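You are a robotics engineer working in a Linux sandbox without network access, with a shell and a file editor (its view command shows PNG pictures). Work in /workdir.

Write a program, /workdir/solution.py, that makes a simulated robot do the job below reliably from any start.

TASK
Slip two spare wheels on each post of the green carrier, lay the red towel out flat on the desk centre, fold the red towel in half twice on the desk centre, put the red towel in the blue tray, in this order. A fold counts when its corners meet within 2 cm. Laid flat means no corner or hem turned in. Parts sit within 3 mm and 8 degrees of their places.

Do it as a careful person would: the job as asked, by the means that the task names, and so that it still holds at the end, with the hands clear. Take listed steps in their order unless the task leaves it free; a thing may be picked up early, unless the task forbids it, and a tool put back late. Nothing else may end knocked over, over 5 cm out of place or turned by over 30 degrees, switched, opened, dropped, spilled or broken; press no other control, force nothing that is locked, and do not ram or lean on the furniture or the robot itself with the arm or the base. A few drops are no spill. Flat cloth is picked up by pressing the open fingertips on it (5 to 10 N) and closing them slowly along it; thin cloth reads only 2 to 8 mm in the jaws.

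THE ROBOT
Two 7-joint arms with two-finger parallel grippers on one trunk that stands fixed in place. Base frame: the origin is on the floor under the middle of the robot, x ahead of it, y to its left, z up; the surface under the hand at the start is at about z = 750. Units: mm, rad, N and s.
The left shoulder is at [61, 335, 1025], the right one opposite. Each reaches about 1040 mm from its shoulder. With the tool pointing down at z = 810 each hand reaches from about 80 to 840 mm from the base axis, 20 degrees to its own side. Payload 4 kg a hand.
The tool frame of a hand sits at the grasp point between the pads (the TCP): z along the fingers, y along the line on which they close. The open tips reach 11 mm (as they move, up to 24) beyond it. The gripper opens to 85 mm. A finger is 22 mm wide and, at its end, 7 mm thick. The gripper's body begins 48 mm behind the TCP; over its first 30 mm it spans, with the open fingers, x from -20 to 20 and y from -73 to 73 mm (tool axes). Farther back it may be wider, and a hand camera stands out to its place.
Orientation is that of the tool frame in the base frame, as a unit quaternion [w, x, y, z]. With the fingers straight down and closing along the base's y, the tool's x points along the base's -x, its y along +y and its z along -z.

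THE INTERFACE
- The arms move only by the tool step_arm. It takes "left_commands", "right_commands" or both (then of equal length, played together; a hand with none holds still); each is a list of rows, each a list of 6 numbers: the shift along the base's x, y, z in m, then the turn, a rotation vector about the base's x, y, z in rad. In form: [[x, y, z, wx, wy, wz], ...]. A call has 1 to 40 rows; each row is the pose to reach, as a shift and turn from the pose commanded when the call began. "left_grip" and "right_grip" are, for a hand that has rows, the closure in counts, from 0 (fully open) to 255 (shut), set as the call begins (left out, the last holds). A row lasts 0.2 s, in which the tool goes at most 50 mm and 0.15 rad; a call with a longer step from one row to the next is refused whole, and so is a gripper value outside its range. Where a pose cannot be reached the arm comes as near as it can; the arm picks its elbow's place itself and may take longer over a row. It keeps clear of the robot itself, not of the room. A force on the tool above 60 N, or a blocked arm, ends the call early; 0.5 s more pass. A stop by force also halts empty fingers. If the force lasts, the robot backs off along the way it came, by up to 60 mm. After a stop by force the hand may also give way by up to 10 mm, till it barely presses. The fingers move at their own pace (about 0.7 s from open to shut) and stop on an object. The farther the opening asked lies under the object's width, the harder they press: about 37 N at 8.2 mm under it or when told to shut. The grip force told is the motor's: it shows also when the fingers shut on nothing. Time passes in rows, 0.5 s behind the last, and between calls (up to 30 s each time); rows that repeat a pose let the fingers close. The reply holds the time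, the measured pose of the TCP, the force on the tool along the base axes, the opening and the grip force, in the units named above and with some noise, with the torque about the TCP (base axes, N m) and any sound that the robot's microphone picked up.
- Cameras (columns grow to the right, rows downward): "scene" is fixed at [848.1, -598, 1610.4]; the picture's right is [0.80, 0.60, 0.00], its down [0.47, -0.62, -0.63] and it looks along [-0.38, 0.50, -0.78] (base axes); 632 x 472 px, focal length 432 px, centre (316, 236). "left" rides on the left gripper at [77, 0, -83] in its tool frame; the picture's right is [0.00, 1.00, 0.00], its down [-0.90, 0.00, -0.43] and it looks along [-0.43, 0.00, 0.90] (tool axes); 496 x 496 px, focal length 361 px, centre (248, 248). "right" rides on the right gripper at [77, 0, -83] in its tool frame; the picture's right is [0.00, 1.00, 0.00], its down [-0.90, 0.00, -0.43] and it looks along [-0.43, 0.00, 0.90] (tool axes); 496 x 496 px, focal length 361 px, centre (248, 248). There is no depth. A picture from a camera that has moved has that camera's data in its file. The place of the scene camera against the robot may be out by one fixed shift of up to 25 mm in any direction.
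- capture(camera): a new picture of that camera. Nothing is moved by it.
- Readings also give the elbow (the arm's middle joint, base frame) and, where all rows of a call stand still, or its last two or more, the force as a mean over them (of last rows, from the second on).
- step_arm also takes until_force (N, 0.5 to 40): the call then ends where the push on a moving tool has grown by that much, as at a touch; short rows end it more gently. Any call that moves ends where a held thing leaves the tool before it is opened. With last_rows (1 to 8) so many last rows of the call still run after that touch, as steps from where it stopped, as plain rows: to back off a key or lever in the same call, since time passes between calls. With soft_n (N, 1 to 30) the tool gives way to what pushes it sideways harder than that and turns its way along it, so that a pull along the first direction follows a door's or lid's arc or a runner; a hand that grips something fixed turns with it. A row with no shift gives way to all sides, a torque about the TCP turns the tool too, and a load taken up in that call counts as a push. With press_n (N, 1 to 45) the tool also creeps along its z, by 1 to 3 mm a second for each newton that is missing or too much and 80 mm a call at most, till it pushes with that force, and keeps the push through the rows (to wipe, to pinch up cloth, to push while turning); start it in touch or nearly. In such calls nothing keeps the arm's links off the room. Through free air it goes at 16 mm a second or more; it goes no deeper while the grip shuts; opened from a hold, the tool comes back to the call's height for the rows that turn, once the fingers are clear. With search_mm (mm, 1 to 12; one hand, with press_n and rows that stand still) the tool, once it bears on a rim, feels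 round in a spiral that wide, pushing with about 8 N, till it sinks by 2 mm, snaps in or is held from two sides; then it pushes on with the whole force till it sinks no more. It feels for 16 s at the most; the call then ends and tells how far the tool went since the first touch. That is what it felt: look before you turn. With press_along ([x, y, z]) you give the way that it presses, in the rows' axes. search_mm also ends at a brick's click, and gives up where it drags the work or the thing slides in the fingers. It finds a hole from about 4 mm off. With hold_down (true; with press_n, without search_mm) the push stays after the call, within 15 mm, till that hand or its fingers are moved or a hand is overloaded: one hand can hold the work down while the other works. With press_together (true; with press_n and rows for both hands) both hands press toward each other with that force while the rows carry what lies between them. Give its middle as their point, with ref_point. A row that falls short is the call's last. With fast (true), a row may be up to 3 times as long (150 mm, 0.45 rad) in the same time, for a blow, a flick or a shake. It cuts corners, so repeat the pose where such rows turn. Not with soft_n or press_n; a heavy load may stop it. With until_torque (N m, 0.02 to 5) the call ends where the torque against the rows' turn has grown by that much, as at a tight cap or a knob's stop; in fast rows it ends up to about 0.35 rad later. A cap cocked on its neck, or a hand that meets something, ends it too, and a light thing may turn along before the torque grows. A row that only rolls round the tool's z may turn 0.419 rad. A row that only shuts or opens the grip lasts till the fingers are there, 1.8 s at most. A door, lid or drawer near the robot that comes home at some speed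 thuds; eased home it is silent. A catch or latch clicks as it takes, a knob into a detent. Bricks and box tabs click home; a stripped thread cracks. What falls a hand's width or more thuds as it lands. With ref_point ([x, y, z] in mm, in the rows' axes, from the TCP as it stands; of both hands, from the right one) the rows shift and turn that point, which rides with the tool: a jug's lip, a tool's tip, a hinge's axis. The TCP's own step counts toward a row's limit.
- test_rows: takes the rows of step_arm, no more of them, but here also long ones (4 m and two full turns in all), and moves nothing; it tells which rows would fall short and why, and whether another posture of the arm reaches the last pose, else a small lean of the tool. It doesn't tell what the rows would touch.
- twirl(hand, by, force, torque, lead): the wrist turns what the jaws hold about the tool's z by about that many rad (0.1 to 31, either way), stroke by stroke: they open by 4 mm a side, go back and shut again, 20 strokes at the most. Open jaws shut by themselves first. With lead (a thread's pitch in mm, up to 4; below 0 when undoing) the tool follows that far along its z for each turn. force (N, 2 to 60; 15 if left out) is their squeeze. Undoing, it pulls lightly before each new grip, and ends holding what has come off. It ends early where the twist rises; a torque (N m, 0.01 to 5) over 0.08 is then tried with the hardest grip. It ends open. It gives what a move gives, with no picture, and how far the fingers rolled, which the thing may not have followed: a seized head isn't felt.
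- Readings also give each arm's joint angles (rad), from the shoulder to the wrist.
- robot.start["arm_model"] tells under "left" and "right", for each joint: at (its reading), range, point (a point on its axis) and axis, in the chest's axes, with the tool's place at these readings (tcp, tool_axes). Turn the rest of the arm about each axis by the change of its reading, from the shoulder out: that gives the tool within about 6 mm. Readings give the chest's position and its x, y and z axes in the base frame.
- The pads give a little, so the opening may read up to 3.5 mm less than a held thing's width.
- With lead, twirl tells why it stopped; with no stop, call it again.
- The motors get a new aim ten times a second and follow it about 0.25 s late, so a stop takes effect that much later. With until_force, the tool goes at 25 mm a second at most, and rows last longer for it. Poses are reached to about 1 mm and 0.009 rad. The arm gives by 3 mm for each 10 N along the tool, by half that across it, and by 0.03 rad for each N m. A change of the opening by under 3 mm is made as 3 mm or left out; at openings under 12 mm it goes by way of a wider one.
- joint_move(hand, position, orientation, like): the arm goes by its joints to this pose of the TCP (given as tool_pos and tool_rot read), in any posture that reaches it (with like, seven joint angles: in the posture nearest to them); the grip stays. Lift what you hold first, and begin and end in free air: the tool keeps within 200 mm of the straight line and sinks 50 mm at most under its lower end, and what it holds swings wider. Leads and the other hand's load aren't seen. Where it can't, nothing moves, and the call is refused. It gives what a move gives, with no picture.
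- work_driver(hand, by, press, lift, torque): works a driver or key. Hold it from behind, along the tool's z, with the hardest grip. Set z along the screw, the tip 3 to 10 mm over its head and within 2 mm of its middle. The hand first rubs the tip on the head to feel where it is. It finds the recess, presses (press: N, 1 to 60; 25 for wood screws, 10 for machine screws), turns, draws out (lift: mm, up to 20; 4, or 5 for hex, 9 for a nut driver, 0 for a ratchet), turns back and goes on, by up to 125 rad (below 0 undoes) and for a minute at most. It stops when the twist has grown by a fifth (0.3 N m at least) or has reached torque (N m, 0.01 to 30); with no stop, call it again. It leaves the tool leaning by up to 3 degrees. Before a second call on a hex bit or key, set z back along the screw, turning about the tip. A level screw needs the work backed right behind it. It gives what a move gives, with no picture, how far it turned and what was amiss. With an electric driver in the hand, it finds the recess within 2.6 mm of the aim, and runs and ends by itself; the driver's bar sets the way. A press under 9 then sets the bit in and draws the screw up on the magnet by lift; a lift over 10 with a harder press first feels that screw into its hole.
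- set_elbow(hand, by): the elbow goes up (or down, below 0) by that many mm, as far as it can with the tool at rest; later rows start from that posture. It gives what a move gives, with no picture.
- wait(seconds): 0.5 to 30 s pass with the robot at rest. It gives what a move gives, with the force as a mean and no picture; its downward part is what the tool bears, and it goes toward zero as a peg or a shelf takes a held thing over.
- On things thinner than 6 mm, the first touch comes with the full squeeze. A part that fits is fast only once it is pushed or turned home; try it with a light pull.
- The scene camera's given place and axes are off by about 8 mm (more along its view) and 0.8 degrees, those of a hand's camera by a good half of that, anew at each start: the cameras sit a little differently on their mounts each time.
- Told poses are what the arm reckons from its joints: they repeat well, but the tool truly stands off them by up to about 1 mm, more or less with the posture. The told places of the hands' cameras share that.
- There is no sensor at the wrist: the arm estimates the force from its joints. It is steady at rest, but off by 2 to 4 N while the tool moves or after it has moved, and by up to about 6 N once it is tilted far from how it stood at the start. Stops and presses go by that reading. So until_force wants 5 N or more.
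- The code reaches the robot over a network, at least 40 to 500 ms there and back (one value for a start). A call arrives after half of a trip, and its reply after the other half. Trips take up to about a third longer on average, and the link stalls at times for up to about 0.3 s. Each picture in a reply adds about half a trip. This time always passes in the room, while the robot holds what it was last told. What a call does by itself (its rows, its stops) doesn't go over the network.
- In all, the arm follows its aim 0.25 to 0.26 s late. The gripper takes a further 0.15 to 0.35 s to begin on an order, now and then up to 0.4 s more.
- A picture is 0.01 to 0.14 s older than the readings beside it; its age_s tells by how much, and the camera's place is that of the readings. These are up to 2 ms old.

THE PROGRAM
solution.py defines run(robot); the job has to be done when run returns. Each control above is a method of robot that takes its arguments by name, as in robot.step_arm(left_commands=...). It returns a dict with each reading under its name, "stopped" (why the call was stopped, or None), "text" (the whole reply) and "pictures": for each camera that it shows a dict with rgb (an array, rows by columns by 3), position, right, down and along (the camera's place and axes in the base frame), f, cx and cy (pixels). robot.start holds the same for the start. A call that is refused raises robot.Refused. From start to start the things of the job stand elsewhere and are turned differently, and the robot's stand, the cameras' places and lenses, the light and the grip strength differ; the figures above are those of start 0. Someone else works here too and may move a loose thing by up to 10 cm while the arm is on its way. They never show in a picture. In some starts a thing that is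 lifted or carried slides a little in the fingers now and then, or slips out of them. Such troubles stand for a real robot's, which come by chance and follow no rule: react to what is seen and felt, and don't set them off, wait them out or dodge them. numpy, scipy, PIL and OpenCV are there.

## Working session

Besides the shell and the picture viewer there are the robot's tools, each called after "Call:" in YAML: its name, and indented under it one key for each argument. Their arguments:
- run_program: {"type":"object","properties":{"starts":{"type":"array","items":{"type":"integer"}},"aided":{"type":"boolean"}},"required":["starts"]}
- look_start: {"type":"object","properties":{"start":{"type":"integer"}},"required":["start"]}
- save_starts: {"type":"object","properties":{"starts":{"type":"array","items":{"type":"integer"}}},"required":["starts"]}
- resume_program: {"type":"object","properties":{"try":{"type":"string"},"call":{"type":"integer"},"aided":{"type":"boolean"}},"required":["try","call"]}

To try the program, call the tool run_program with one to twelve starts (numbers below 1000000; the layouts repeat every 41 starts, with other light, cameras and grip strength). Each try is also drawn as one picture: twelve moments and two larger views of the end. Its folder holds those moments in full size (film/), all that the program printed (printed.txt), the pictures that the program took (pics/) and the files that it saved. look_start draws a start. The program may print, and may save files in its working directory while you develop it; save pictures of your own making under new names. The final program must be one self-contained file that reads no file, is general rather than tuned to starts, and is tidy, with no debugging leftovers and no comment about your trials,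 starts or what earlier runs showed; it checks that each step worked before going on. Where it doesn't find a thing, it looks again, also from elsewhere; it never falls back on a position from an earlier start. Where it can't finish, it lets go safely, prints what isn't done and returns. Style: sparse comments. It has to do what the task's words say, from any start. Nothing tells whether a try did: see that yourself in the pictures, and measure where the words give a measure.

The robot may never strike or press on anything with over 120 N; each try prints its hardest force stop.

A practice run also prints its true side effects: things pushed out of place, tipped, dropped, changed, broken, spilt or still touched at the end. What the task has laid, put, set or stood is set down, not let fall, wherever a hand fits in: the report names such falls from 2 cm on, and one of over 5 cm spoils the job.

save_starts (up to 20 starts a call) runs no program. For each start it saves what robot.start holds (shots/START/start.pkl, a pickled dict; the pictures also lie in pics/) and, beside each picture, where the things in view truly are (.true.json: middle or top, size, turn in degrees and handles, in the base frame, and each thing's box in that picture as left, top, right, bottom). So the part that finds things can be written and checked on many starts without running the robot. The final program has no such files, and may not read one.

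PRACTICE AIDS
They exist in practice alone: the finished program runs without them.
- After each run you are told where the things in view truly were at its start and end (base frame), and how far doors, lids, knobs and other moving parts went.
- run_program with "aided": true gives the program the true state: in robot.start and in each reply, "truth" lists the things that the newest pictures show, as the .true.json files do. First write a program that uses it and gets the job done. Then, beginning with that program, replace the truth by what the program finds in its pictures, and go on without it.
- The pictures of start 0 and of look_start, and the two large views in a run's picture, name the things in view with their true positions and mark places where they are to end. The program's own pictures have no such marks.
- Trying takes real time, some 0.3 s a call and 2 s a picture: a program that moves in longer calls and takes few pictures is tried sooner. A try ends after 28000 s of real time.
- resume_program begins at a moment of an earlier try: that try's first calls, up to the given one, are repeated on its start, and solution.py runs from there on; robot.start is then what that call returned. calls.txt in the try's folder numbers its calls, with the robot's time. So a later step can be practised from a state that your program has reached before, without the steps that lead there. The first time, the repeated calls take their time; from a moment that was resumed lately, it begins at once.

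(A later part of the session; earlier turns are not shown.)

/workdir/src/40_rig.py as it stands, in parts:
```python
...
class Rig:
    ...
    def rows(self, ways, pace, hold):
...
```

Call:
run_program:
  starts: [0,1,11,13,14,23,16,20]
  aided: true

```text
start 0: the program ran to its end; ended at 208 s after 82 calls; force stops 0; side effects: pit towel on the floor; picture: runs/026_start0/film.png
truly, at the start (base frame, mm): green wheel carrier middle [576.0, -447.0, 787.0], turned -88.0 degrees; white-rimmed spare wheel middle [487.0, -320.0, 768.0], turned 13.0 degrees; white-rimmed spare wheel middle [413.0, -393.0, 768.0], turned -94.0 degrees; white-rimmed spare wheel middle [582.0, -302.0, 768.0], turned 36.0 degrees; white-rimmed spare wheel middle [408.0, -278.0, 767.0], turned -23.0 degrees; red towel middle [536.0, -26.0, 774.0], its own corners [[529.0, 13.0, 753.0], [453.0, -100.0, 753.0], [625.0, -52.0, 755.0], [516.0, 122.0, 770.0]], 23% lying open; desk centre top [565.0, -40.0, 750.0], turned -90.0 degrees; pit tray top [493.0, 338.0, 754.0], turned -92.0 degrees; small plywood board middle [506.0, -365.0, 753.0], turned -90.0 degrees; wheel nut middle [665.0, -465.0, 780.0], turned -70.0 degrees; wheel nut middle [665.0, -510.0, 780.0], turned -120.0 degrees; hub carrier middle [668.0, -464.0, 766.0], turned -70.0 degrees; hub carrier middle [667.0, -512.0, 766.0], turned -120.0 degrees; model shock absorber middle [666.0, -565.0, 757.0], turned -90.0 degrees; shock absorber rod middle [692.0, -565.0, 757.0], slid to -0.0 (shut 0.0, open 11.0); model shock absorber middle [666.0, -600.0, 757.0], turned -90.0 degrees
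truly, at the end (base frame, mm): green wheel carrier middle [576.0, -447.0, 787.0], turned -88.0 degrees; white-rimmed spare wheel middle [487.0, -320.0, 768.0], turned 13.0 degrees; white-rimmed spare wheel middle [413.0, -393.0, 768.0], turned -94.0 degrees; white-rimmed spare wheel middle [582.0, -302.0, 768.0], turned 36.0 degrees; white-rimmed spare wheel middle [408.0, -278.0, 767.0], turned -23.0 degrees; red towel middle [326.0, -30.0, 16.0], its own corners [[321.0, 95.0, 23.0], [296.0, -177.0, 32.0], [349.0, -151.0, 3.0], [385.0, 108.0, 5.0]], 28% lying open; desk centre top [565.0, -40.0, 750.0], turned -90.0 degrees; pit tray top [493.0, 338.0, 754.0], turned -92.0 degrees; blue tray middle [493.0, 338.0, 765.0], turned -92.0 degrees; instruction sheet middle [485.0, 700.0, 750.0], its own corners [[373.0, 763.0, 750.0], [388.0, 615.0, 750.0], [597.0, 637.0, 750.0], [582.0, 784.0, 750.0]], 100% lying open; 3 mm silver hex key middle [712.0, 359.0, 751.0], turned -10.0 degrees
truly, parts that move: shock absorber rod slides from 0 (shut) to 11 (open) mm: -0 at the start, -0 to -0 on the way, -0 at the end; parts scale tare button slides from 0 (shut) to 2 (open) mm: -0 at the start, -0 to -0 on the way, -0 at the end
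Not done: the towel could not be seen whole
END 206.6

start 1: the program ran to its end; ended at 100 s after 40 calls; force stops 0; side effects: none; picture: runs/026_start1/film.png
truly, at the start (base frame, mm): green wheel carrier middle [729.0, -234.0, 787.0], turned -57.0 degrees; white-rimmed spare wheel middle [540.0, -177.0, 767.0], turned 138.0 degrees; white-rimmed spare wheel middle [537.0, -307.0, 768.0], turned -90.0 degrees; white-rimmed spare wheel middle [618.0, -205.0, 768.0], turned 104.0 degrees; white-rimmed spare wheel middle [615.0, -307.0, 768.0], turned -90.0 degrees; red towel middle [711.0, 15.0, 768.0], its own corners [[705.0, 59.0, 753.0], [593.0, 3.0, 758.0], [792.0, -105.0, 753.0], [761.0, 152.0, 753.0]], 33% lying open; desk centre top [665.0, 60.0, 750.0], turned -90.0 degrees; pit tray top [604.0, 414.0, 754.0], turned -87.0 degrees; small plywood board middle [615.0, -265.0, 753.0], turned -90.0 degrees; hub carrier middle [768.0, -364.0, 766.0], turned -70.0 degrees; blue tray middle [604.0, 414.0, 765.0], turned -87.0 degrees; hub carrier middle [767.0, -411.0, 766.0], turned -120.0 degrees
truly, at the end (base frame, mm): green wheel carrier middle [729.0, -234.0, 787.0], turned -57.0 degrees; white-rimmed spare wheel middle [540.0, -177.0, 767.0], turned 138.0 degrees; white-rimmed spare wheel middle [537.0, -307.0, 768.0], turned -90.0 degrees; white-rimmed spare wheel middle [618.0, -205.0, 768.0], turned 104.0 degrees; white-rimmed spare wheel middle [615.0, -307.0, 768.0], turned -90.0 degrees; red towel middle [652.0, 87.0, 753.0], its own corners [[466.0, 236.0, 754.0], [453.0, -41.0, 753.0], [846.0, -54.0, 753.0], [853.0, 214.0, 754.0]], 98% lying open; desk centre top [665.0, 60.0, 750.0], turned -90.0 degrees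; pit tray top [604.0, 414.0, 754.0], turned -87.0 degrees; blue tray middle [604.0, 414.0, 765.0], turned -87.0 degrees
truly, parts that move: tester knob turns from 0 (shut) to 135 (open) degrees: 45 at the start, 45 to 45 on the way, 45 at the end; right suspension arm turns from 0 (shut) to 22 (open) degrees: -0 at the start, -0 to -0 on the way, -0 at the end
END 99.1

start 11: the program ran to its end; ended at 130 s after 62 calls; force stops 0; side effects: none; picture: runs/026_start11/film.png
truly, at the start (base frame, mm): green wheel carrier middle [769.0, -214.0, 788.0], turned 79.0 degrees; white-rimmed spare wheel middle [561.0, -197.0, 768.0], turned -163.0 degrees; white-rimmed spare wheel middle [622.0, -340.0, 768.0], turned 87.0 degrees; white-rimmed spare wheel middle [545.0, -314.0, 766.0], turned -134.0 degrees; white-rimmed spare wheel middle [710.0, -351.0, 767.0], turned -69.0 degrees; red towel middle [713.0, 117.0, 769.0], its own corners [[699.0, 169.0, 753.0], [611.0, 73.0, 757.0], [826.0, 41.0, 753.0], [675.0, 247.0, 773.0]], 27% lying open; desk centre top [715.0, 60.0, 750.0], turned -90.0 degrees; pit tray top [650.0, 399.0, 754.0], turned -87.0 degrees; small plywood board middle [665.0, -265.0, 753.0], turned -90.0 degrees
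truly, at the end (base frame, mm): green wheel carrier middle [769.0, -214.0, 788.0], turned 79.0 degrees; white-rimmed spare wheel middle [561.0, -197.0, 768.0], turned -163.0 degrees; white-rimmed spare wheel middle [622.0, -340.0, 768.0], turned 87.0 degrees; white-rimmed spare wheel middle [545.0, -314.0, 766.0], turned -134.0 degrees; white-rimmed spare wheel middle [710.0, -351.0, 767.0], turned -69.0 degrees; red towel middle [733.0, 73.0, 753.0], its own corners [[898.0, 233.0, 753.0], [949.0, -31.0, 758.0], [566.0, -88.0, 753.0], [518.0, 183.0, 755.0]], 100% lying open; desk centre top [715.0, 60.0, 750.0], turned -90.0 degrees; pit tray top [650.0, 399.0, 754.0], turned -87.0 degrees; blue tray middle [650.0, 399.0, 765.0], turned -87.0 degrees
truly, parts that move: shock absorber rod slides from 0 (shut) to 11 (open) mm: -0 at the start, -0 to -0 on the way, -0 at the end
END 129.9

start 13: the program ran to its end; ended at 194 s after 84 calls; force stops 0; side effects: none; picture: runs/026_start13/film.png
truly, at the start (base frame, mm): green wheel carrier middle [769.0, -297.0, 788.0], turned 112.0 degrees; white-rimmed spare wheel middle [567.0, -321.0, 767.0], turned -154.0 degrees; white-rimmed spare wheel middle [611.0, -387.0, 768.0], turned -84.0 degrees; white-rimmed spare wheel middle [680.0, -295.0, 768.0], turned -84.0 degrees; white-rimmed spare wheel middle [700.0, -425.0, 766.0], turned 30.0 degrees; red towel middle [754.0, -16.0, 768.0], its own corners [[733.0, 6.0, 753.0], [670.0, -90.0, 756.0], [893.0, -48.0, 753.0], [710.0, 134.0, 753.0]], 34% lying open; desk centre top [715.0, -40.0, 750.0], turned -90.0 degrees; pit tray top [647.0, 303.0, 754.0], turned -89.0 degrees; small plywood board middle [684.0, -337.0, 753.0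], turned -84.0 degrees; blue tray middle [647.0, 303.0, 765.0], turned -89.0 degrees
truly, at the end (base frame, mm): green wheel carrier middle [769.0, -297.0, 788.0], turned 112.0 degrees; white-rimmed spare wheel middle [567.0, -321.0, 767.0], turned -154.0 degrees; white-rimmed spare wheel middle [611.0, -387.0, 768.0], turned -84.0 degrees; white-rimmed spare wheel middle [680.0, -295.0, 768.0], turned -84.0 degrees; white-rimmed spare wheel middle [700.0, -425.0, 766.0], turned 30.0 degrees; red towel middle [717.0, -17.0, 753.0], its own corners [[516.0, 112.0, 753.0], [534.0, -163.0, 757.0], [915.0, -148.0, 757.0], [906.0, 124.0, 759.0]], 99% lying open; desk centre top [715.0, -40.0, 750.0], turned -90.0 degrees; pit tray top [647.0, 303.0, 754.0], turned -89.0 degrees; 2 mm black hex key middle [950.0, 75.0, 751.0], turned -102.0 degrees; gearbox cover middle [988.0, -182.0, 761.0], turned 176.0 degrees; black screw middle [1000.0, -65.0, 752.0], turned 176.0 degrees; black screw middle [1000.0, -40.0, 752.0], turned 176.0 degrees; thread lock tube middle [979.0, 238.0, 756.0], turned 39.0 degrees; white cap middle [960.0, 261.0, 758.0], turned 39.0 degrees; black screw middle [1000.0, -17.0, 752.0], turned 176.0 degrees; black screw middle [1003.0, -3.0, 752.0], turned 130.0 degrees
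truly, parts that move: tester knob turns from 0 (shut) to 135 (open) degrees: 45 at the start, 45 to 45 on the way, 45 at the end; right suspension arm turns from 0 (shut) to 22 (open) degrees: -0 at the start, -0 to -0 on the way, -0 at the end
Not done: the towel does not lie flat
END 193.8

start 14: the program ran to its end; ended at 164 s after 76 calls; force stops 0; side effects: none; picture: runs/026_start14/film.png
truly, at the start (base frame, mm): green wheel carrier middle [609.0, -335.0, 789.0], turned -88.0 degrees; white-rimmed spare wheel middle [419.0, -287.0, 767.0], turned 102.0 degrees; white-rimmed spare wheel middle [465.0, -424.0, 767.0], turned -58.0 degrees; white-rimmed spare wheel middle [533.0, -295.0, 768.0], turned -88.0 degrees; white-rimmed spare wheel middle [536.0, -379.0, 768.0], turned -88.0 degrees; red towel middle [526.0, -107.0, 774.0], its own corners [[524.0, -92.0, 753.0], [466.0, -201.0, 759.0], [598.0, -111.0, 781.0], [421.0, 4.0, 753.0]], 27% lying open; desk centre top [565.0, -40.0, 750.0], turned -90.0 degrees; pit tray top [495.0, 305.0, 754.0], turned -93.0 degrees; small plywood board middle [534.0, -337.0, 753.0], turned -88.0 degrees; wheel nut middle [665.0, -465.0, 780.0], turned -70.0 degrees; wheel nut middle [665.0, -510.0, 780.0], turned -120.0 degrees; hub carrier middle [668.0, -464.0, 766.0], turned -70.0 degrees; hub carrier middle [667.0, -511.0, 766.0], turned -120.0 degrees; drive shaft middle [728.0, -390.0, 753.0], turned -94.0 degrees; model shock absorber middle [667.0, -565.0, 757.0], turned -90.0 degrees; shock absorber rod middle [692.0, -565.0, 757.0], slid to -0.0 (shut 0.0, open 11.0)
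truly, at the end (base frame, mm): green wheel carrier middle [609.0, -335.0, 789.0], turned -88.0 degrees; white-rimmed spare wheel middle [419.0, -287.0, 767.0], turned 102.0 degrees; white-rimmed spare wheel middle [465.0, -424.0, 767.0], turned -58.0 degrees; white-rimmed spare wheel middle [533.0, -295.0, 768.0], turned -88.0 degrees; white-rimmed spare wheel middle [536.0, -379.0, 768.0], turned -88.0 degrees; red towel middle [579.0, -4.0, 753.0], its own corners [[397.0, 149.0, 754.0], [374.0, -125.0, 753.0], [765.0, -152.0, 758.0], [786.0, 115.0, 756.0]], 100% lying open; desk centre top [565.0, -40.0, 750.0], turned -90.0 degrees; pit tray top [495.0, 305.0, 754.0], turned -93.0 degrees; blue tray middle [495.0, 305.0, 765.0], turned -93.0 degrees; 3 mm silver hex key middle [712.0, 359.0, 751.0], turned -10.0 degrees
truly, parts that move: shock absorber rod slides from 0 (shut) to 11 (open) mm: -0 at the start, -0 to -0 on the way, -0 at the end; right suspension arm turns from 0 (shut) to 22 (open) degrees: -0 at the start, -0 to -0 on the way, -0 at the end
END 163.4

start 23: the program ran to its end; ended at 167 s after 81 calls; force stops 0; side effects: hex key was pushed out of place; thread lock was pushed out of place; pit tray was pushed out of place; picture: runs/026_start23/film.png
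truly, at the start (base frame, mm): green wheel carrier middle [631.0, -349.0, 787.0], turned 45.0 degrees; white-rimmed spare wheel middle [412.0, -274.0, 766.0], turned 106.0 degrees; white-rimmed spare wheel middle [434.0, -351.0, 768.0], turned 68.0 degrees; white-rimmed spare wheel middle [515.0, -323.0, 768.0], turned -90.0 degrees; white-rimmed spare wheel middle [515.0, -407.0, 768.0], turned -90.0 degrees; red towel middle [553.0, 34.0, 768.0], its own corners [[533.0, 58.0, 753.0], [464.0, -45.0, 756.0], [685.0, -19.0, 753.0], [510.0, 155.0, 791.0]], 30% lying open; desk centre top [565.0, -40.0, 750.0], turned -90.0 degrees; pit tray top [502.0, 247.0, 754.0], turned -83.0 degrees; blue tray middle [502.0, 247.0, 765.0], turned -83.0 degrees; small plywood board middle [515.0, -365.0, 753.0], turned -90.0 degrees; wheel nut middle [665.0, -465.0, 780.0], turned -70.0 degrees; small screwdriver middle [735.0, 314.0, 758.0], turned 7.0 degrees; hub carrier middle [668.0, -464.0, 766.0], turned -70.0 degrees; wheel nut middle [665.0, -510.0, 780.0], turned -120.0 degrees; 2 mm black hex key middle [800.0, 75.0, 751.0], turned -102.0 degrees
truly, at the end (base frame, mm): green wheel carrier middle [631.0, -349.0, 787.0], turned 45.0 degrees; white-rimmed spare wheel middle [412.0, -274.0, 766.0], turned 106.0 degrees; red towel middle [577.0, -46.0, 753.0], its own corners [[775.0, 87.0, 755.0], [765.0, -178.0, 763.0], [378.0, -181.0, 753.0], [387.0, 97.0, 753.0]], 99% lying open; desk centre top [565.0, -40.0, 750.0], turned -90.0 degrees; pit tray top [736.0, 198.0, 754.0], turned -98.0 degrees; gearbox cover middle [838.0, -182.0, 761.0], turned 176.0 degrees; blue tray middle [736.0, 198.0, 765.0], turned -98.0 degrees; 2 mm black hex key middle [860.0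, 86.0, 751.0], turned -99.0 degrees; black screw middle [853.0, -3.0, 752.0], turned 130.0 degrees; black screw middle [850.0, -17.0, 752.0], turned 176.0 degrees; black screw middle [850.0, -65.0, 752.0], turned 176.0 degrees; black screw middle [850.0, -40.0, 752.0], turned 176.0 degrees; drive cup middle [904.0, 132.0, 756.0], turned 47.0 degrees; right suspension arm middle [942.0, 19.0, 779.0], turned to -0.0 degrees (shut 0.0, open 22.0); drive shaft middle [750.0, -390.0, 753.0], turned -84.0 degrees; white cap middle [786.0, 298.0, 758.0], turned 95.0 degrees
truly, parts that move: tester knob turns from 0 (shut) to 135 (open) degrees: 45 at the start, 45 to 45 on the way, 45 at the end; right suspension arm turns from 0 (shut) to 22 (open) degrees: -0 at the start, -0 to -0 on the way, -0 at the end
Not done: the towel does not lie flat
END 167.2

start 16: the program ran to its end; ended at 174 s after 72 calls; force stops 0; side effects: none; picture: runs/026_start16/film.png
truly, at the start (base frame, mm): green wheel carrier middle [752.0, -170.0, 789.0], turned -80.0 degrees; white-rimmed spare wheel middle [594.0, -154.0, 768.0], turned -80.0 degrees; white-rimmed spare wheel middle [613.0, -248.0, 768.0], turned 47.0 degrees; white-rimmed spare wheel middle [671.0, -141.0, 768.0], turned -80.0 degrees; white-rimmed spare wheel middle [685.0, -224.0, 768.0], turned -80.0 degrees; red towel middle [703.0, 147.0, 767.0], its own corners [[679.0, 179.0, 753.0], [599.0, 86.0, 756.0], [817.0, 55.0, 753.0], [756.0, 318.0, 753.0]], 36% lying open; desk centre top [715.0, 110.0, 750.0], turned -90.0 degrees; pit tray top [650.0, 422.0, 754.0], turned -87.0 degrees; small plywood board middle [678.0, -182.0, 753.0], turned -80.0 degrees; wheel nut middle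 [815.0, -315.0, 780.0], turned -70.0 degrees; hub carrier middle [818.0, -314.0, 766.0], turned -70.0 degrees; wheel nut middle [815.0, -360.0, 780.0], turned -120.0 degrees
truly, at the end (base frame, mm): green wheel carrier middle [752.0, -170.0, 789.0], turned -80.0 degrees; white-rimmed spare wheel middle [594.0, -154.0, 768.0], turned -80.0 degrees; white-rimmed spare wheel middle [613.0, -248.0, 768.0], turned 47.0 degrees; white-rimmed spare wheel middle [671.0, -141.0, 768.0], turned -80.0 degrees; white-rimmed spare wheel middle [685.0, -224.0, 768.0], turned -80.0 degrees; red towel middle [829.0, 93.0, 760.0], its own corners [[665.0, -3.0, 754.0], [873.0, -64.0, 763.0], [723.0, 133.0, 753.0], [898.0, 297.0, 753.0]], 50% lying open; pit tray top [650.0, 422.0, 754.0], turned -87.0 degrees; 2 mm black hex key middle [950.0, 225.0, 751.0], turned -102.0 degrees; gearbox cover middle [988.0, -32.0, 761.0], turned 176.0 degrees; thread lock tube middle [979.0, 388.0, 756.0], turned 39.0 degrees; white cap middle [960.0, 411.0, 758.0], turned 39.0 degrees; small screwdriver middle [886.0, 464.0, 758.0], turned 7.0 degrees; drive cup middle [1054.0, 282.0, 756.0], turned 47.0 degrees; black screw middle [1000.0, 85.0, 752.0], turned 176.0 degrees; black screw middle [1003.0, 147.0, 752.0], turned 130.0 degrees; black screw middle [1000.0, 133.0, 752.0], turned 176.0 degrees
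truly, parts that move: shock absorber rod slides from 0 (shut) to 11 (open) mm: -0 at the start, -0 to -0 on the way, -0 at the end
Not done: the towel does not lie flat
END 174.2

start 20: the program ran to its end; ended at 184 s after 76 calls; force stops 0; side effects: none; picture: runs/026_start20/film.png
truly, at the start (base frame, mm): green wheel carrier middle [590.0, -365.0, 789.0], turned -90.0 degrees; white-rimmed spare wheel middle [437.0, -273.0, 766.0], turned 27.0 degrees; white-rimmed spare wheel middle [435.0, -361.0, 768.0], turned -163.0 degrees; white-rimmed spare wheel middle [515.0, -323.0, 768.0], turned -90.0 degrees; white-rimmed spare wheel middle [515.0, -407.0, 768.0], turned -90.0 degrees; red towel middle [555.0, -120.0, 774.0], its own corners [[547.0, -73.0, 753.0], [459.0, -168.0, 759.0], [641.0, -149.0, 753.0], [499.0, -20.0, 753.0]], 23% lying open; desk centre top [565.0, -40.0, 750.0], turned -90.0 degrees; pit tray top [506.0, 293.0, 754.0], turned -88.0 degrees; small plywood board middle [515.0, -365.0, 753.0], turned -90.0 degrees; wheel nut middle [665.0, -465.0, 780.0], turned -70.0 degrees; wheel nut middle [665.0, -510.0, 780.0], turned -120.0 degrees; hub carrier middle [668.0, -464.0, 766.0], turned -70.0 degrees; hub carrier middle [667.0, -512.0, 766.0], turned -120.0 degrees; model shock absorber middle [666.0, -565.0, 757.0], turned -90.0 degrees; shock absorber rod middle [692.0, -565.0, 757.0], slid to -0.0 (shut 0.0, open 11.0); model shock absorber middle [666.0, -600.0, 757.0], turned -90.0 degrees
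truly, at the end (base frame, mm): green wheel carrier middle [590.0, -365.0, 789.0], turned -90.0 degrees; white-rimmed spare wheel middle [437.0, -273.0, 766.0], turned 27.0 degrees; white-rimmed spare wheel middle [435.0, -361.0, 768.0], turned -163.0 degrees; white-rimmed spare wheel middle [515.0, -323.0, 768.0], turned -90.0 degrees; white-rimmed spare wheel middle [515.0, -407.0, 768.0], turned -90.0 degrees; red towel middle [574.0, -31.0, 753.0], its own corners [[391.0, 114.0, 753.0], [371.0, -162.0, 753.0], [768.0, -173.0, 758.0], [772.0, 96.0, 755.0]], 100% lying open; desk centre top [565.0, -40.0, 750.0], turned -90.0 degrees; pit tray top [506.0, 293.0, 754.0], turned -88.0 degrees; blue tray middle [506.0, 293.0, 765.0], turned -88.0 degrees; 3 mm silver hex key middle [712.0, 359.0, 751.0], turned -10.0 degrees
truly, parts that move: shock absorber rod slides from 0 (shut) to 11 (open) mm: -0 at the start, -0 to -0 on the way, -0 at the end; tester knob turns from 0 (shut) to 135 (open) degrees: 45 at the start, 45 to 45 on the way, 45 at the end; right suspension arm turns from 0 (shut) to 22 (open) degrees: -0 at the start, -0 to -0 on the way, -0 at the end
END 182.8
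```

```bash
cd /workdir; cat > dev/plans.py <<'E'
import sys,glob,cv2,numpy as np
run=sys.argv[1]; S=sys.argv[2:]
sc=.62; rows=[]
for s in S:
    F=sorted(glob.glob(f'/workdir/runs/{run}_start{s}/plan_*.jpg'))
    ims=[cv2.resize(cv2.imread(f),None,fx=sc,fy=sc,interpolation=cv2.INTER_AREA) for f in F]
    for im,f in zip(ims,F): cv2.putText(im,f'{s}: {int(f[-9:-4])/10}',(4,16),0,.55,(255,0,0),1)
    rows+=ims
W=6
while len(rows)%W: rows.append(rows[0]*0)
cv2.imwrite('/workdir/v/a.png',np.vstack([np.hstack(rows[i:i+W]) for i in range(0,len(rows),W)]))
E
python dev/plans.py 026 0 1 11 13 14 23 16 20; for s in 0 23 16 13; do echo "== $s"; grep -v "^  look\|^carrier\|^calib" runs/026_start$s/log.txt | cut -c1-330; done
```

```text
== 0
survey None None [539.25 -31.69]
survey (([188.45, 276.55]), ([1.  , 0.01])) (([495.03, 336.7 ]), ([-1.  ,  0.04])) [539.25 -31.69]
desk [192.27 -45.8 ] 0.67 [397.25 -43.37 750.  ]
flaws [102.79 163.22 186.18 223.92] [(4.84), (37.17), (3.12), (13.23)] 0.21
choose [(1.72), (1.54), (1.54), (1.47)] [((0.46), ([ 97.58, 116.72, 130.27,  59.18,   4.57])), ((0.61), ([61.76, 72.84, 72.43, 19.78,  1.88]))] {'left': (([535.47,  88.61]), (65.47), (0.0)), 'right': (([465.88, -84.87]), (-33.72), (0.0))}
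pinched {'left': 7.6, 'right': 3.6}
hang room 14.58
taut 319.62 [(7.2, [-0.2, -2.4, -1.6]), (3.6, [-0.1, 2.6, 0.3])]
laid [7.6, 3.6]
flaws [103.5  290.21 320.12 375.02] [(40.93), (14.50), (0.85), (1.10)] 0.53
choose [(2.07), (1.82), (1.8), (1.68)] [((0.99), ([66.93, 80.94, 87.06, 86.83,  0.45])), ((0.51), ([ 83.08, 105.34, 102.14,  16.34,   3.79]))] {'left': (([ 362.91, -133.49]), (19.85), (0.0)), 'right': (([ 595.69, -186.4 ]), (-2.63), (0.0))}
pinched {'left': 3.6, 'right': 6.0}
hang room 80.48
  stop 131.6 stopped in row 9 (left hand): the force on the tool changed by as much as was asked; the commanded pose now li
taut 237.24 [(3.6, [-0.6, -3.5, -0.3]), (5.6, [-0.6, 2.8, 0.7])]
laid [3.6, 5.6]
flaws [253.49 255.83 270.12 272.89] [(4.11), (8.22), (9.65), (3.02)] 0.62
choose [(2.0), (1.52), (1.41), (1.28)] [((0.81), ([65.6 , 73.65, 58.55, 78.91,  1.12])), ((0.59), ([102.  , 110.52, 110.04,  63.53,   3.47]))] {'left': (([580.63,  75.55]), (9.97), (0.0)), 'right': (([ 585.51, -101.87]), (-55.18), (0.0))}
pinched {'left': 4.0, 'right': 4.0}
hang room 43.11
  stop 176.7 stopped in row 7 (right hand): the force on the tool changed by as much as was asked; the commanded pose now l
taut 213.83 [(4.0, [-0.4, -4.0, 0.4]), (4.0, [-0.4, 3.3, -0.3])]
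laid [4.0, 3.6]
  SHORT 206.6 ["right hand out of reach, approached as far as the arm can: row 4 (row 4: the arm would meet the robot's body; short by 29.0 mm and 0.0 rad)"]
== 23
survey (([359.26,  43.5 ]), ([1.  , 0.01])) (([501.64, 245.68]), ([0.99, 0.12])) [565.26  38.1 ]
desk [360.2  -52.62] 0.55 [565.19 -50.63 750.  ]
flaws [133.81 142.47 222.88 227.25] [(2.03), (13.98), (0.89), (13.38)] 0.29
choose [(2.34), (2.13), (1.78), (1.52)] [((0.99), ([67.96, 80.96, 86.35, 71.21,  0.53])), ((0.82), ([51.91, 66.67, 92.96, 91.79,  0.96]))] {'left': (([518.64, 145.29]), (-9.44), (0.69)), 'right': (([660.73,  -8.93]), (-84.64), (0.0))}
pinched {'left': 5.2, 'right': 4.3}
hang room 54.32
  stop 60.9 stopped in row 8 (left hand): the force on the tool changed by as much as was asked; the commanded pose now li
taut 230.62 [(5.2, [-0.5, -1.7, -1.4]), (4.3, [-0.6, 2.6, -2.0])]
  stop 68.6 stopped in row 21 (left hand): the held thing left the tool; the commanded pose is now the measured one
laid [5.5, 4.3]
flaws [254.76 278.   396.19 399.09] [(2.86), (2.37), (9.82), (1.19)] 0.97
choose [(2.97), (2.51), (1.32), (1.3)] [((0.99), ([73.07, 83.33, 87.  , 86.09,  0.4 ])), ((0.97), ([61.95, 76.34, 84.83, 85.09,  0.53]))] {'left': (([379.22,  84.77]), (41.73), (0.0)), 'right': (([ 378.28, -164.7 ]), (-63.93), (0.0))}
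pinched {'left': 0.0, 'right': 4.3}
flaws [264.05 275.24 394.39 396.06] [(3.51), (1.89), (7.96), (2.95)] 0.98
choose [(2.71), (2.14), (1.25), (0.98)] [((0.99), ([74.8 , 84.26, 89.73, 72.62,  0.55])), ((0.80), ([51.75, 63.76, 80.95, 69.48,  0.89]))] {'left': (([734.94,  53.93]), (-8.37), (0.12)), 'right': (([ 725.62, -168.43]), (-45.95), (0.05))}
pinched {'left': 5.2, 'right': 4.0}
hang room 75.63
  stop 118.8 stopped in row 7 (left hand): the force on the tool changed by as much as was asked; the commanded pose now li
taut 221.92 [(5.2, [0.7, -3.7, -1.7]), (4.0, [1.1, 2.3, -1.7])]
laid [5.2, 4.0]
flaws [249.26 277.45 387.02 399.78] [(1.96), (3.64), (2.85), (3.23)] 0.97
choose [(2.8), (2.03), (1.27), (1.21)] [((0.97), ([64.69, 77.64, 80.54, 83.51,  0.44])), ((0.91), ([59.43, 70.44, 79.1 , 86.29,  0.48]))] {'left': (([365.66,  55.12]), (-9.44), (0.16)), 'right': (([ 377.85, -183.27]), (-74.48), (0.0))}
pinched {'left': 4.3, 'right': 4.8}
hang room 57.54
  stop 155.3 stopped in row 8 (left hand): the force on the tool changed by as much as was asked; the commanded pose now li
taut 231.53 [(4.3, [-1.0, -3.2, -1.1]), (4.8, [0.6, 2.3, -1.2])]
laid [4.3, 4.8]
== 16
survey (([511.16,  81.32]), ([1., 0.])) (([650.89, 408.57]), ([1.  , 0.07])) [725.56 161.52]
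desk [511.1  117.03] 0.09 [716.1  117.36 750.  ]
flaws [ 68.98 222.41 228.58 278.09] [(0.29), (8.74), (1.49), (8.15)] 0.35
choose [(1.96), (1.56), (1.13), (1.13)] [((0.97), ([68.02, 81.41, 84.15, 63.53,  0.92])), ((0.86), ([59.4 , 75.76, 86.03, 66.13,  1.63]))] {'left': (([746.81, 292.42]), (46.57), (0.85)), 'right': (([801.43,  72.89]), (10.09), (0.44))}
  stop 70.3 stopped in row 2 (left hand): the held thing left the tool; the commanded pose is now the measured one
pinched {'left': 0.4, 'right': 3.6}
flaws [ 65.23 222.65 228.16 284.6 ] [(1.15), (1.49), (4.18), (14.03)] 0.34
choose [(1.25), (1.04), (0.99), (0.92)] [((0.76), ([49.21, 68.94, 81.16, 63.85,  1.6 ])), ((0.90), ([66.8 , 83.43, 95.33, 66.26,  1.54]))] {'left': (([759.31, 288.81]), (53.51), (0.31)), 'right': (([799.66,  64.95]), (10.09), (0.39))}
  stop 96.5 stopped in row 2 (left hand): the held thing left the tool; the commanded pose is now the measured one
pinched {'left': 0.0, 'right': 4.0}
flaws [  3.37 222.63 284.76 294.75] [(2.27), (3.73), (3.44), (14.75)] 0.35
choose [(1.67), (1.27), (1.04), (0.99)] [((0.77), ([46.44, 70.02, 81.24, 64.35,  1.43])), ((0.94), ([67.31, 84.92, 93.12, 65.42,  1.19]))] {'left': (([773.12, 283.11]), (47.19), (0.31)), 'right': (([797.77,  56.74]), (10.09), (0.44))}
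  stop 122.6 stopped in row 2 (left hand): the held thing left the tool; the commanded pose is now the measured one
pinched {'left': 0.0, 'right': 4.0}
flaws [  1.03 226.44 283.42 303.29] [(10.29), (9.44), (3.54), (13.71)] 0.35
choose [(1.07), (1.05), (1.0), (0.87)] [((0.96), ([74.45, 84.6 , 92.65, 65.4 ,  0.98])), ((0.69), ([74.04, 81.38, 92.1 , 29.31,  3.13]))] {'left': (([789.76, 281.32]), (19.20), (0.55)), 'right': (([620.41, 103.02]), (-91.12), (0.12))}
pinched {'left': 4.0, 'right': 6.4}
hang room 80.13
taut 319.79 [(3.6, [-0.7, -1.0, -1.0]), (6.0, [1.8, 0.2, -1.1])]
laid [3.6, 5.2]
== 13
survey (([509.  ,   0.02]), ([1., 0.])) None [771.    -0.58]
survey (([509.  ,   0.02]), ([1., 0.])) (([645.79, 304.45]), ([1.  , 0.02])) [771.    -0.58]
desk [509.   -10.58] 2.50e-06 [714.   -10.58 750.  ]
flaws [111.14 174.57 238.09 295.8 ] [(43.87), (12.32), (1.43), (24.47)] 0.32
choose [(2.4), (2.11), (1.48), (1.37)] [((0.97), ([68.63, 79.32, 80.76, 66.88,  0.48])), ((0.92), ([54.48, 73.77, 86.6 , 90.76,  0.76]))] {'left': (([728.27, 112.08]), (33.29), (0.06)), 'right': (([865.77, -36.95]), (-21.38), (0.43))}
pinched {'left': 0.0, 'right': 4.5}
flaws [110.46 212.06 220.77 288.82] [(0.90), (20.03), (4.53), (42.49)] 0.33
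choose [(2.21), (1.95), (1.22), (1.21)] [((0.98), ([72.21, 88.06, 96.96, 93.04,  0.66])), ((0.63), ([63.04, 74.03, 74.25, 30.68,  2.45]))] {'left': (([737.68, 127.29]), (17.55), (0.06)), 'right': (([683.65, -76.58]), (-48.49), (0.0))}
pinched {'left': 4.5, 'right': 4.9}
hang room 67.81
taut 320.03 [(4.5, [-0.5, 0.6, -0.9]), (4.9, [0.3, 0.4, -0.8])]
laid [4.5, 4.9]
flaws [108.65 292.21 370.78 409.22] [(1.10), (15.72), (1.33), (44.70)] 0.63
choose [(2.73), (1.39), (1.29), (1.11)] [((0.99), ([67.74, 81.67, 83.76, 86.08,  0.45])), ((0.99), ([68.85, 80.16, 88.29, 87.77,  0.52]))] {'left': (([ 657.05, -105.75]), (39.37), (0.18)), 'right': (([ 873.75, -229.87]), (-56.09), (0.31))}
pinched {'left': 2.8, 'right': 3.8}
hang room 59.20
  stop 142.2 stopped in row 11 (left hand): the force on the tool changed by as much as was asked; the commanded pose now l
taut 244.90 [(2.8, [0.5, -1.9, -0.5]), (3.8, [0.2, 1.8, 1.4])]
laid [2.4, 3.5]
flaws [277.61 278.03 354.37 365.  ] [(1.12), (3.34), (3.54), (1.01)] 0.91
choose [(2.94), (2.33), (1.29), (1.29)] [((0.95), ([64.32, 81.25, 82.18, 71.61,  1.08])), ((0.99), ([75.02, 84.1 , 85.21, 72.27,  0.81]))] {'left': (([549.83, 130.35]), (89.78), (0.0)), 'right': (([ 537.21, -109.19]), (-94.41), (0.0))}
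pinched {'left': 3.8, 'right': 3.8}
hang room 5.68
  stop 183.0 stopped in row 12 (left hand): the force on the tool changed by as much as was asked; the commanded pose now l
taut 245.05 [(3.8, [0.8, -0.2, -0.3]), (3.8, [0.8, 2.8, 0.3])]
laid [3.8, 3.8]
```

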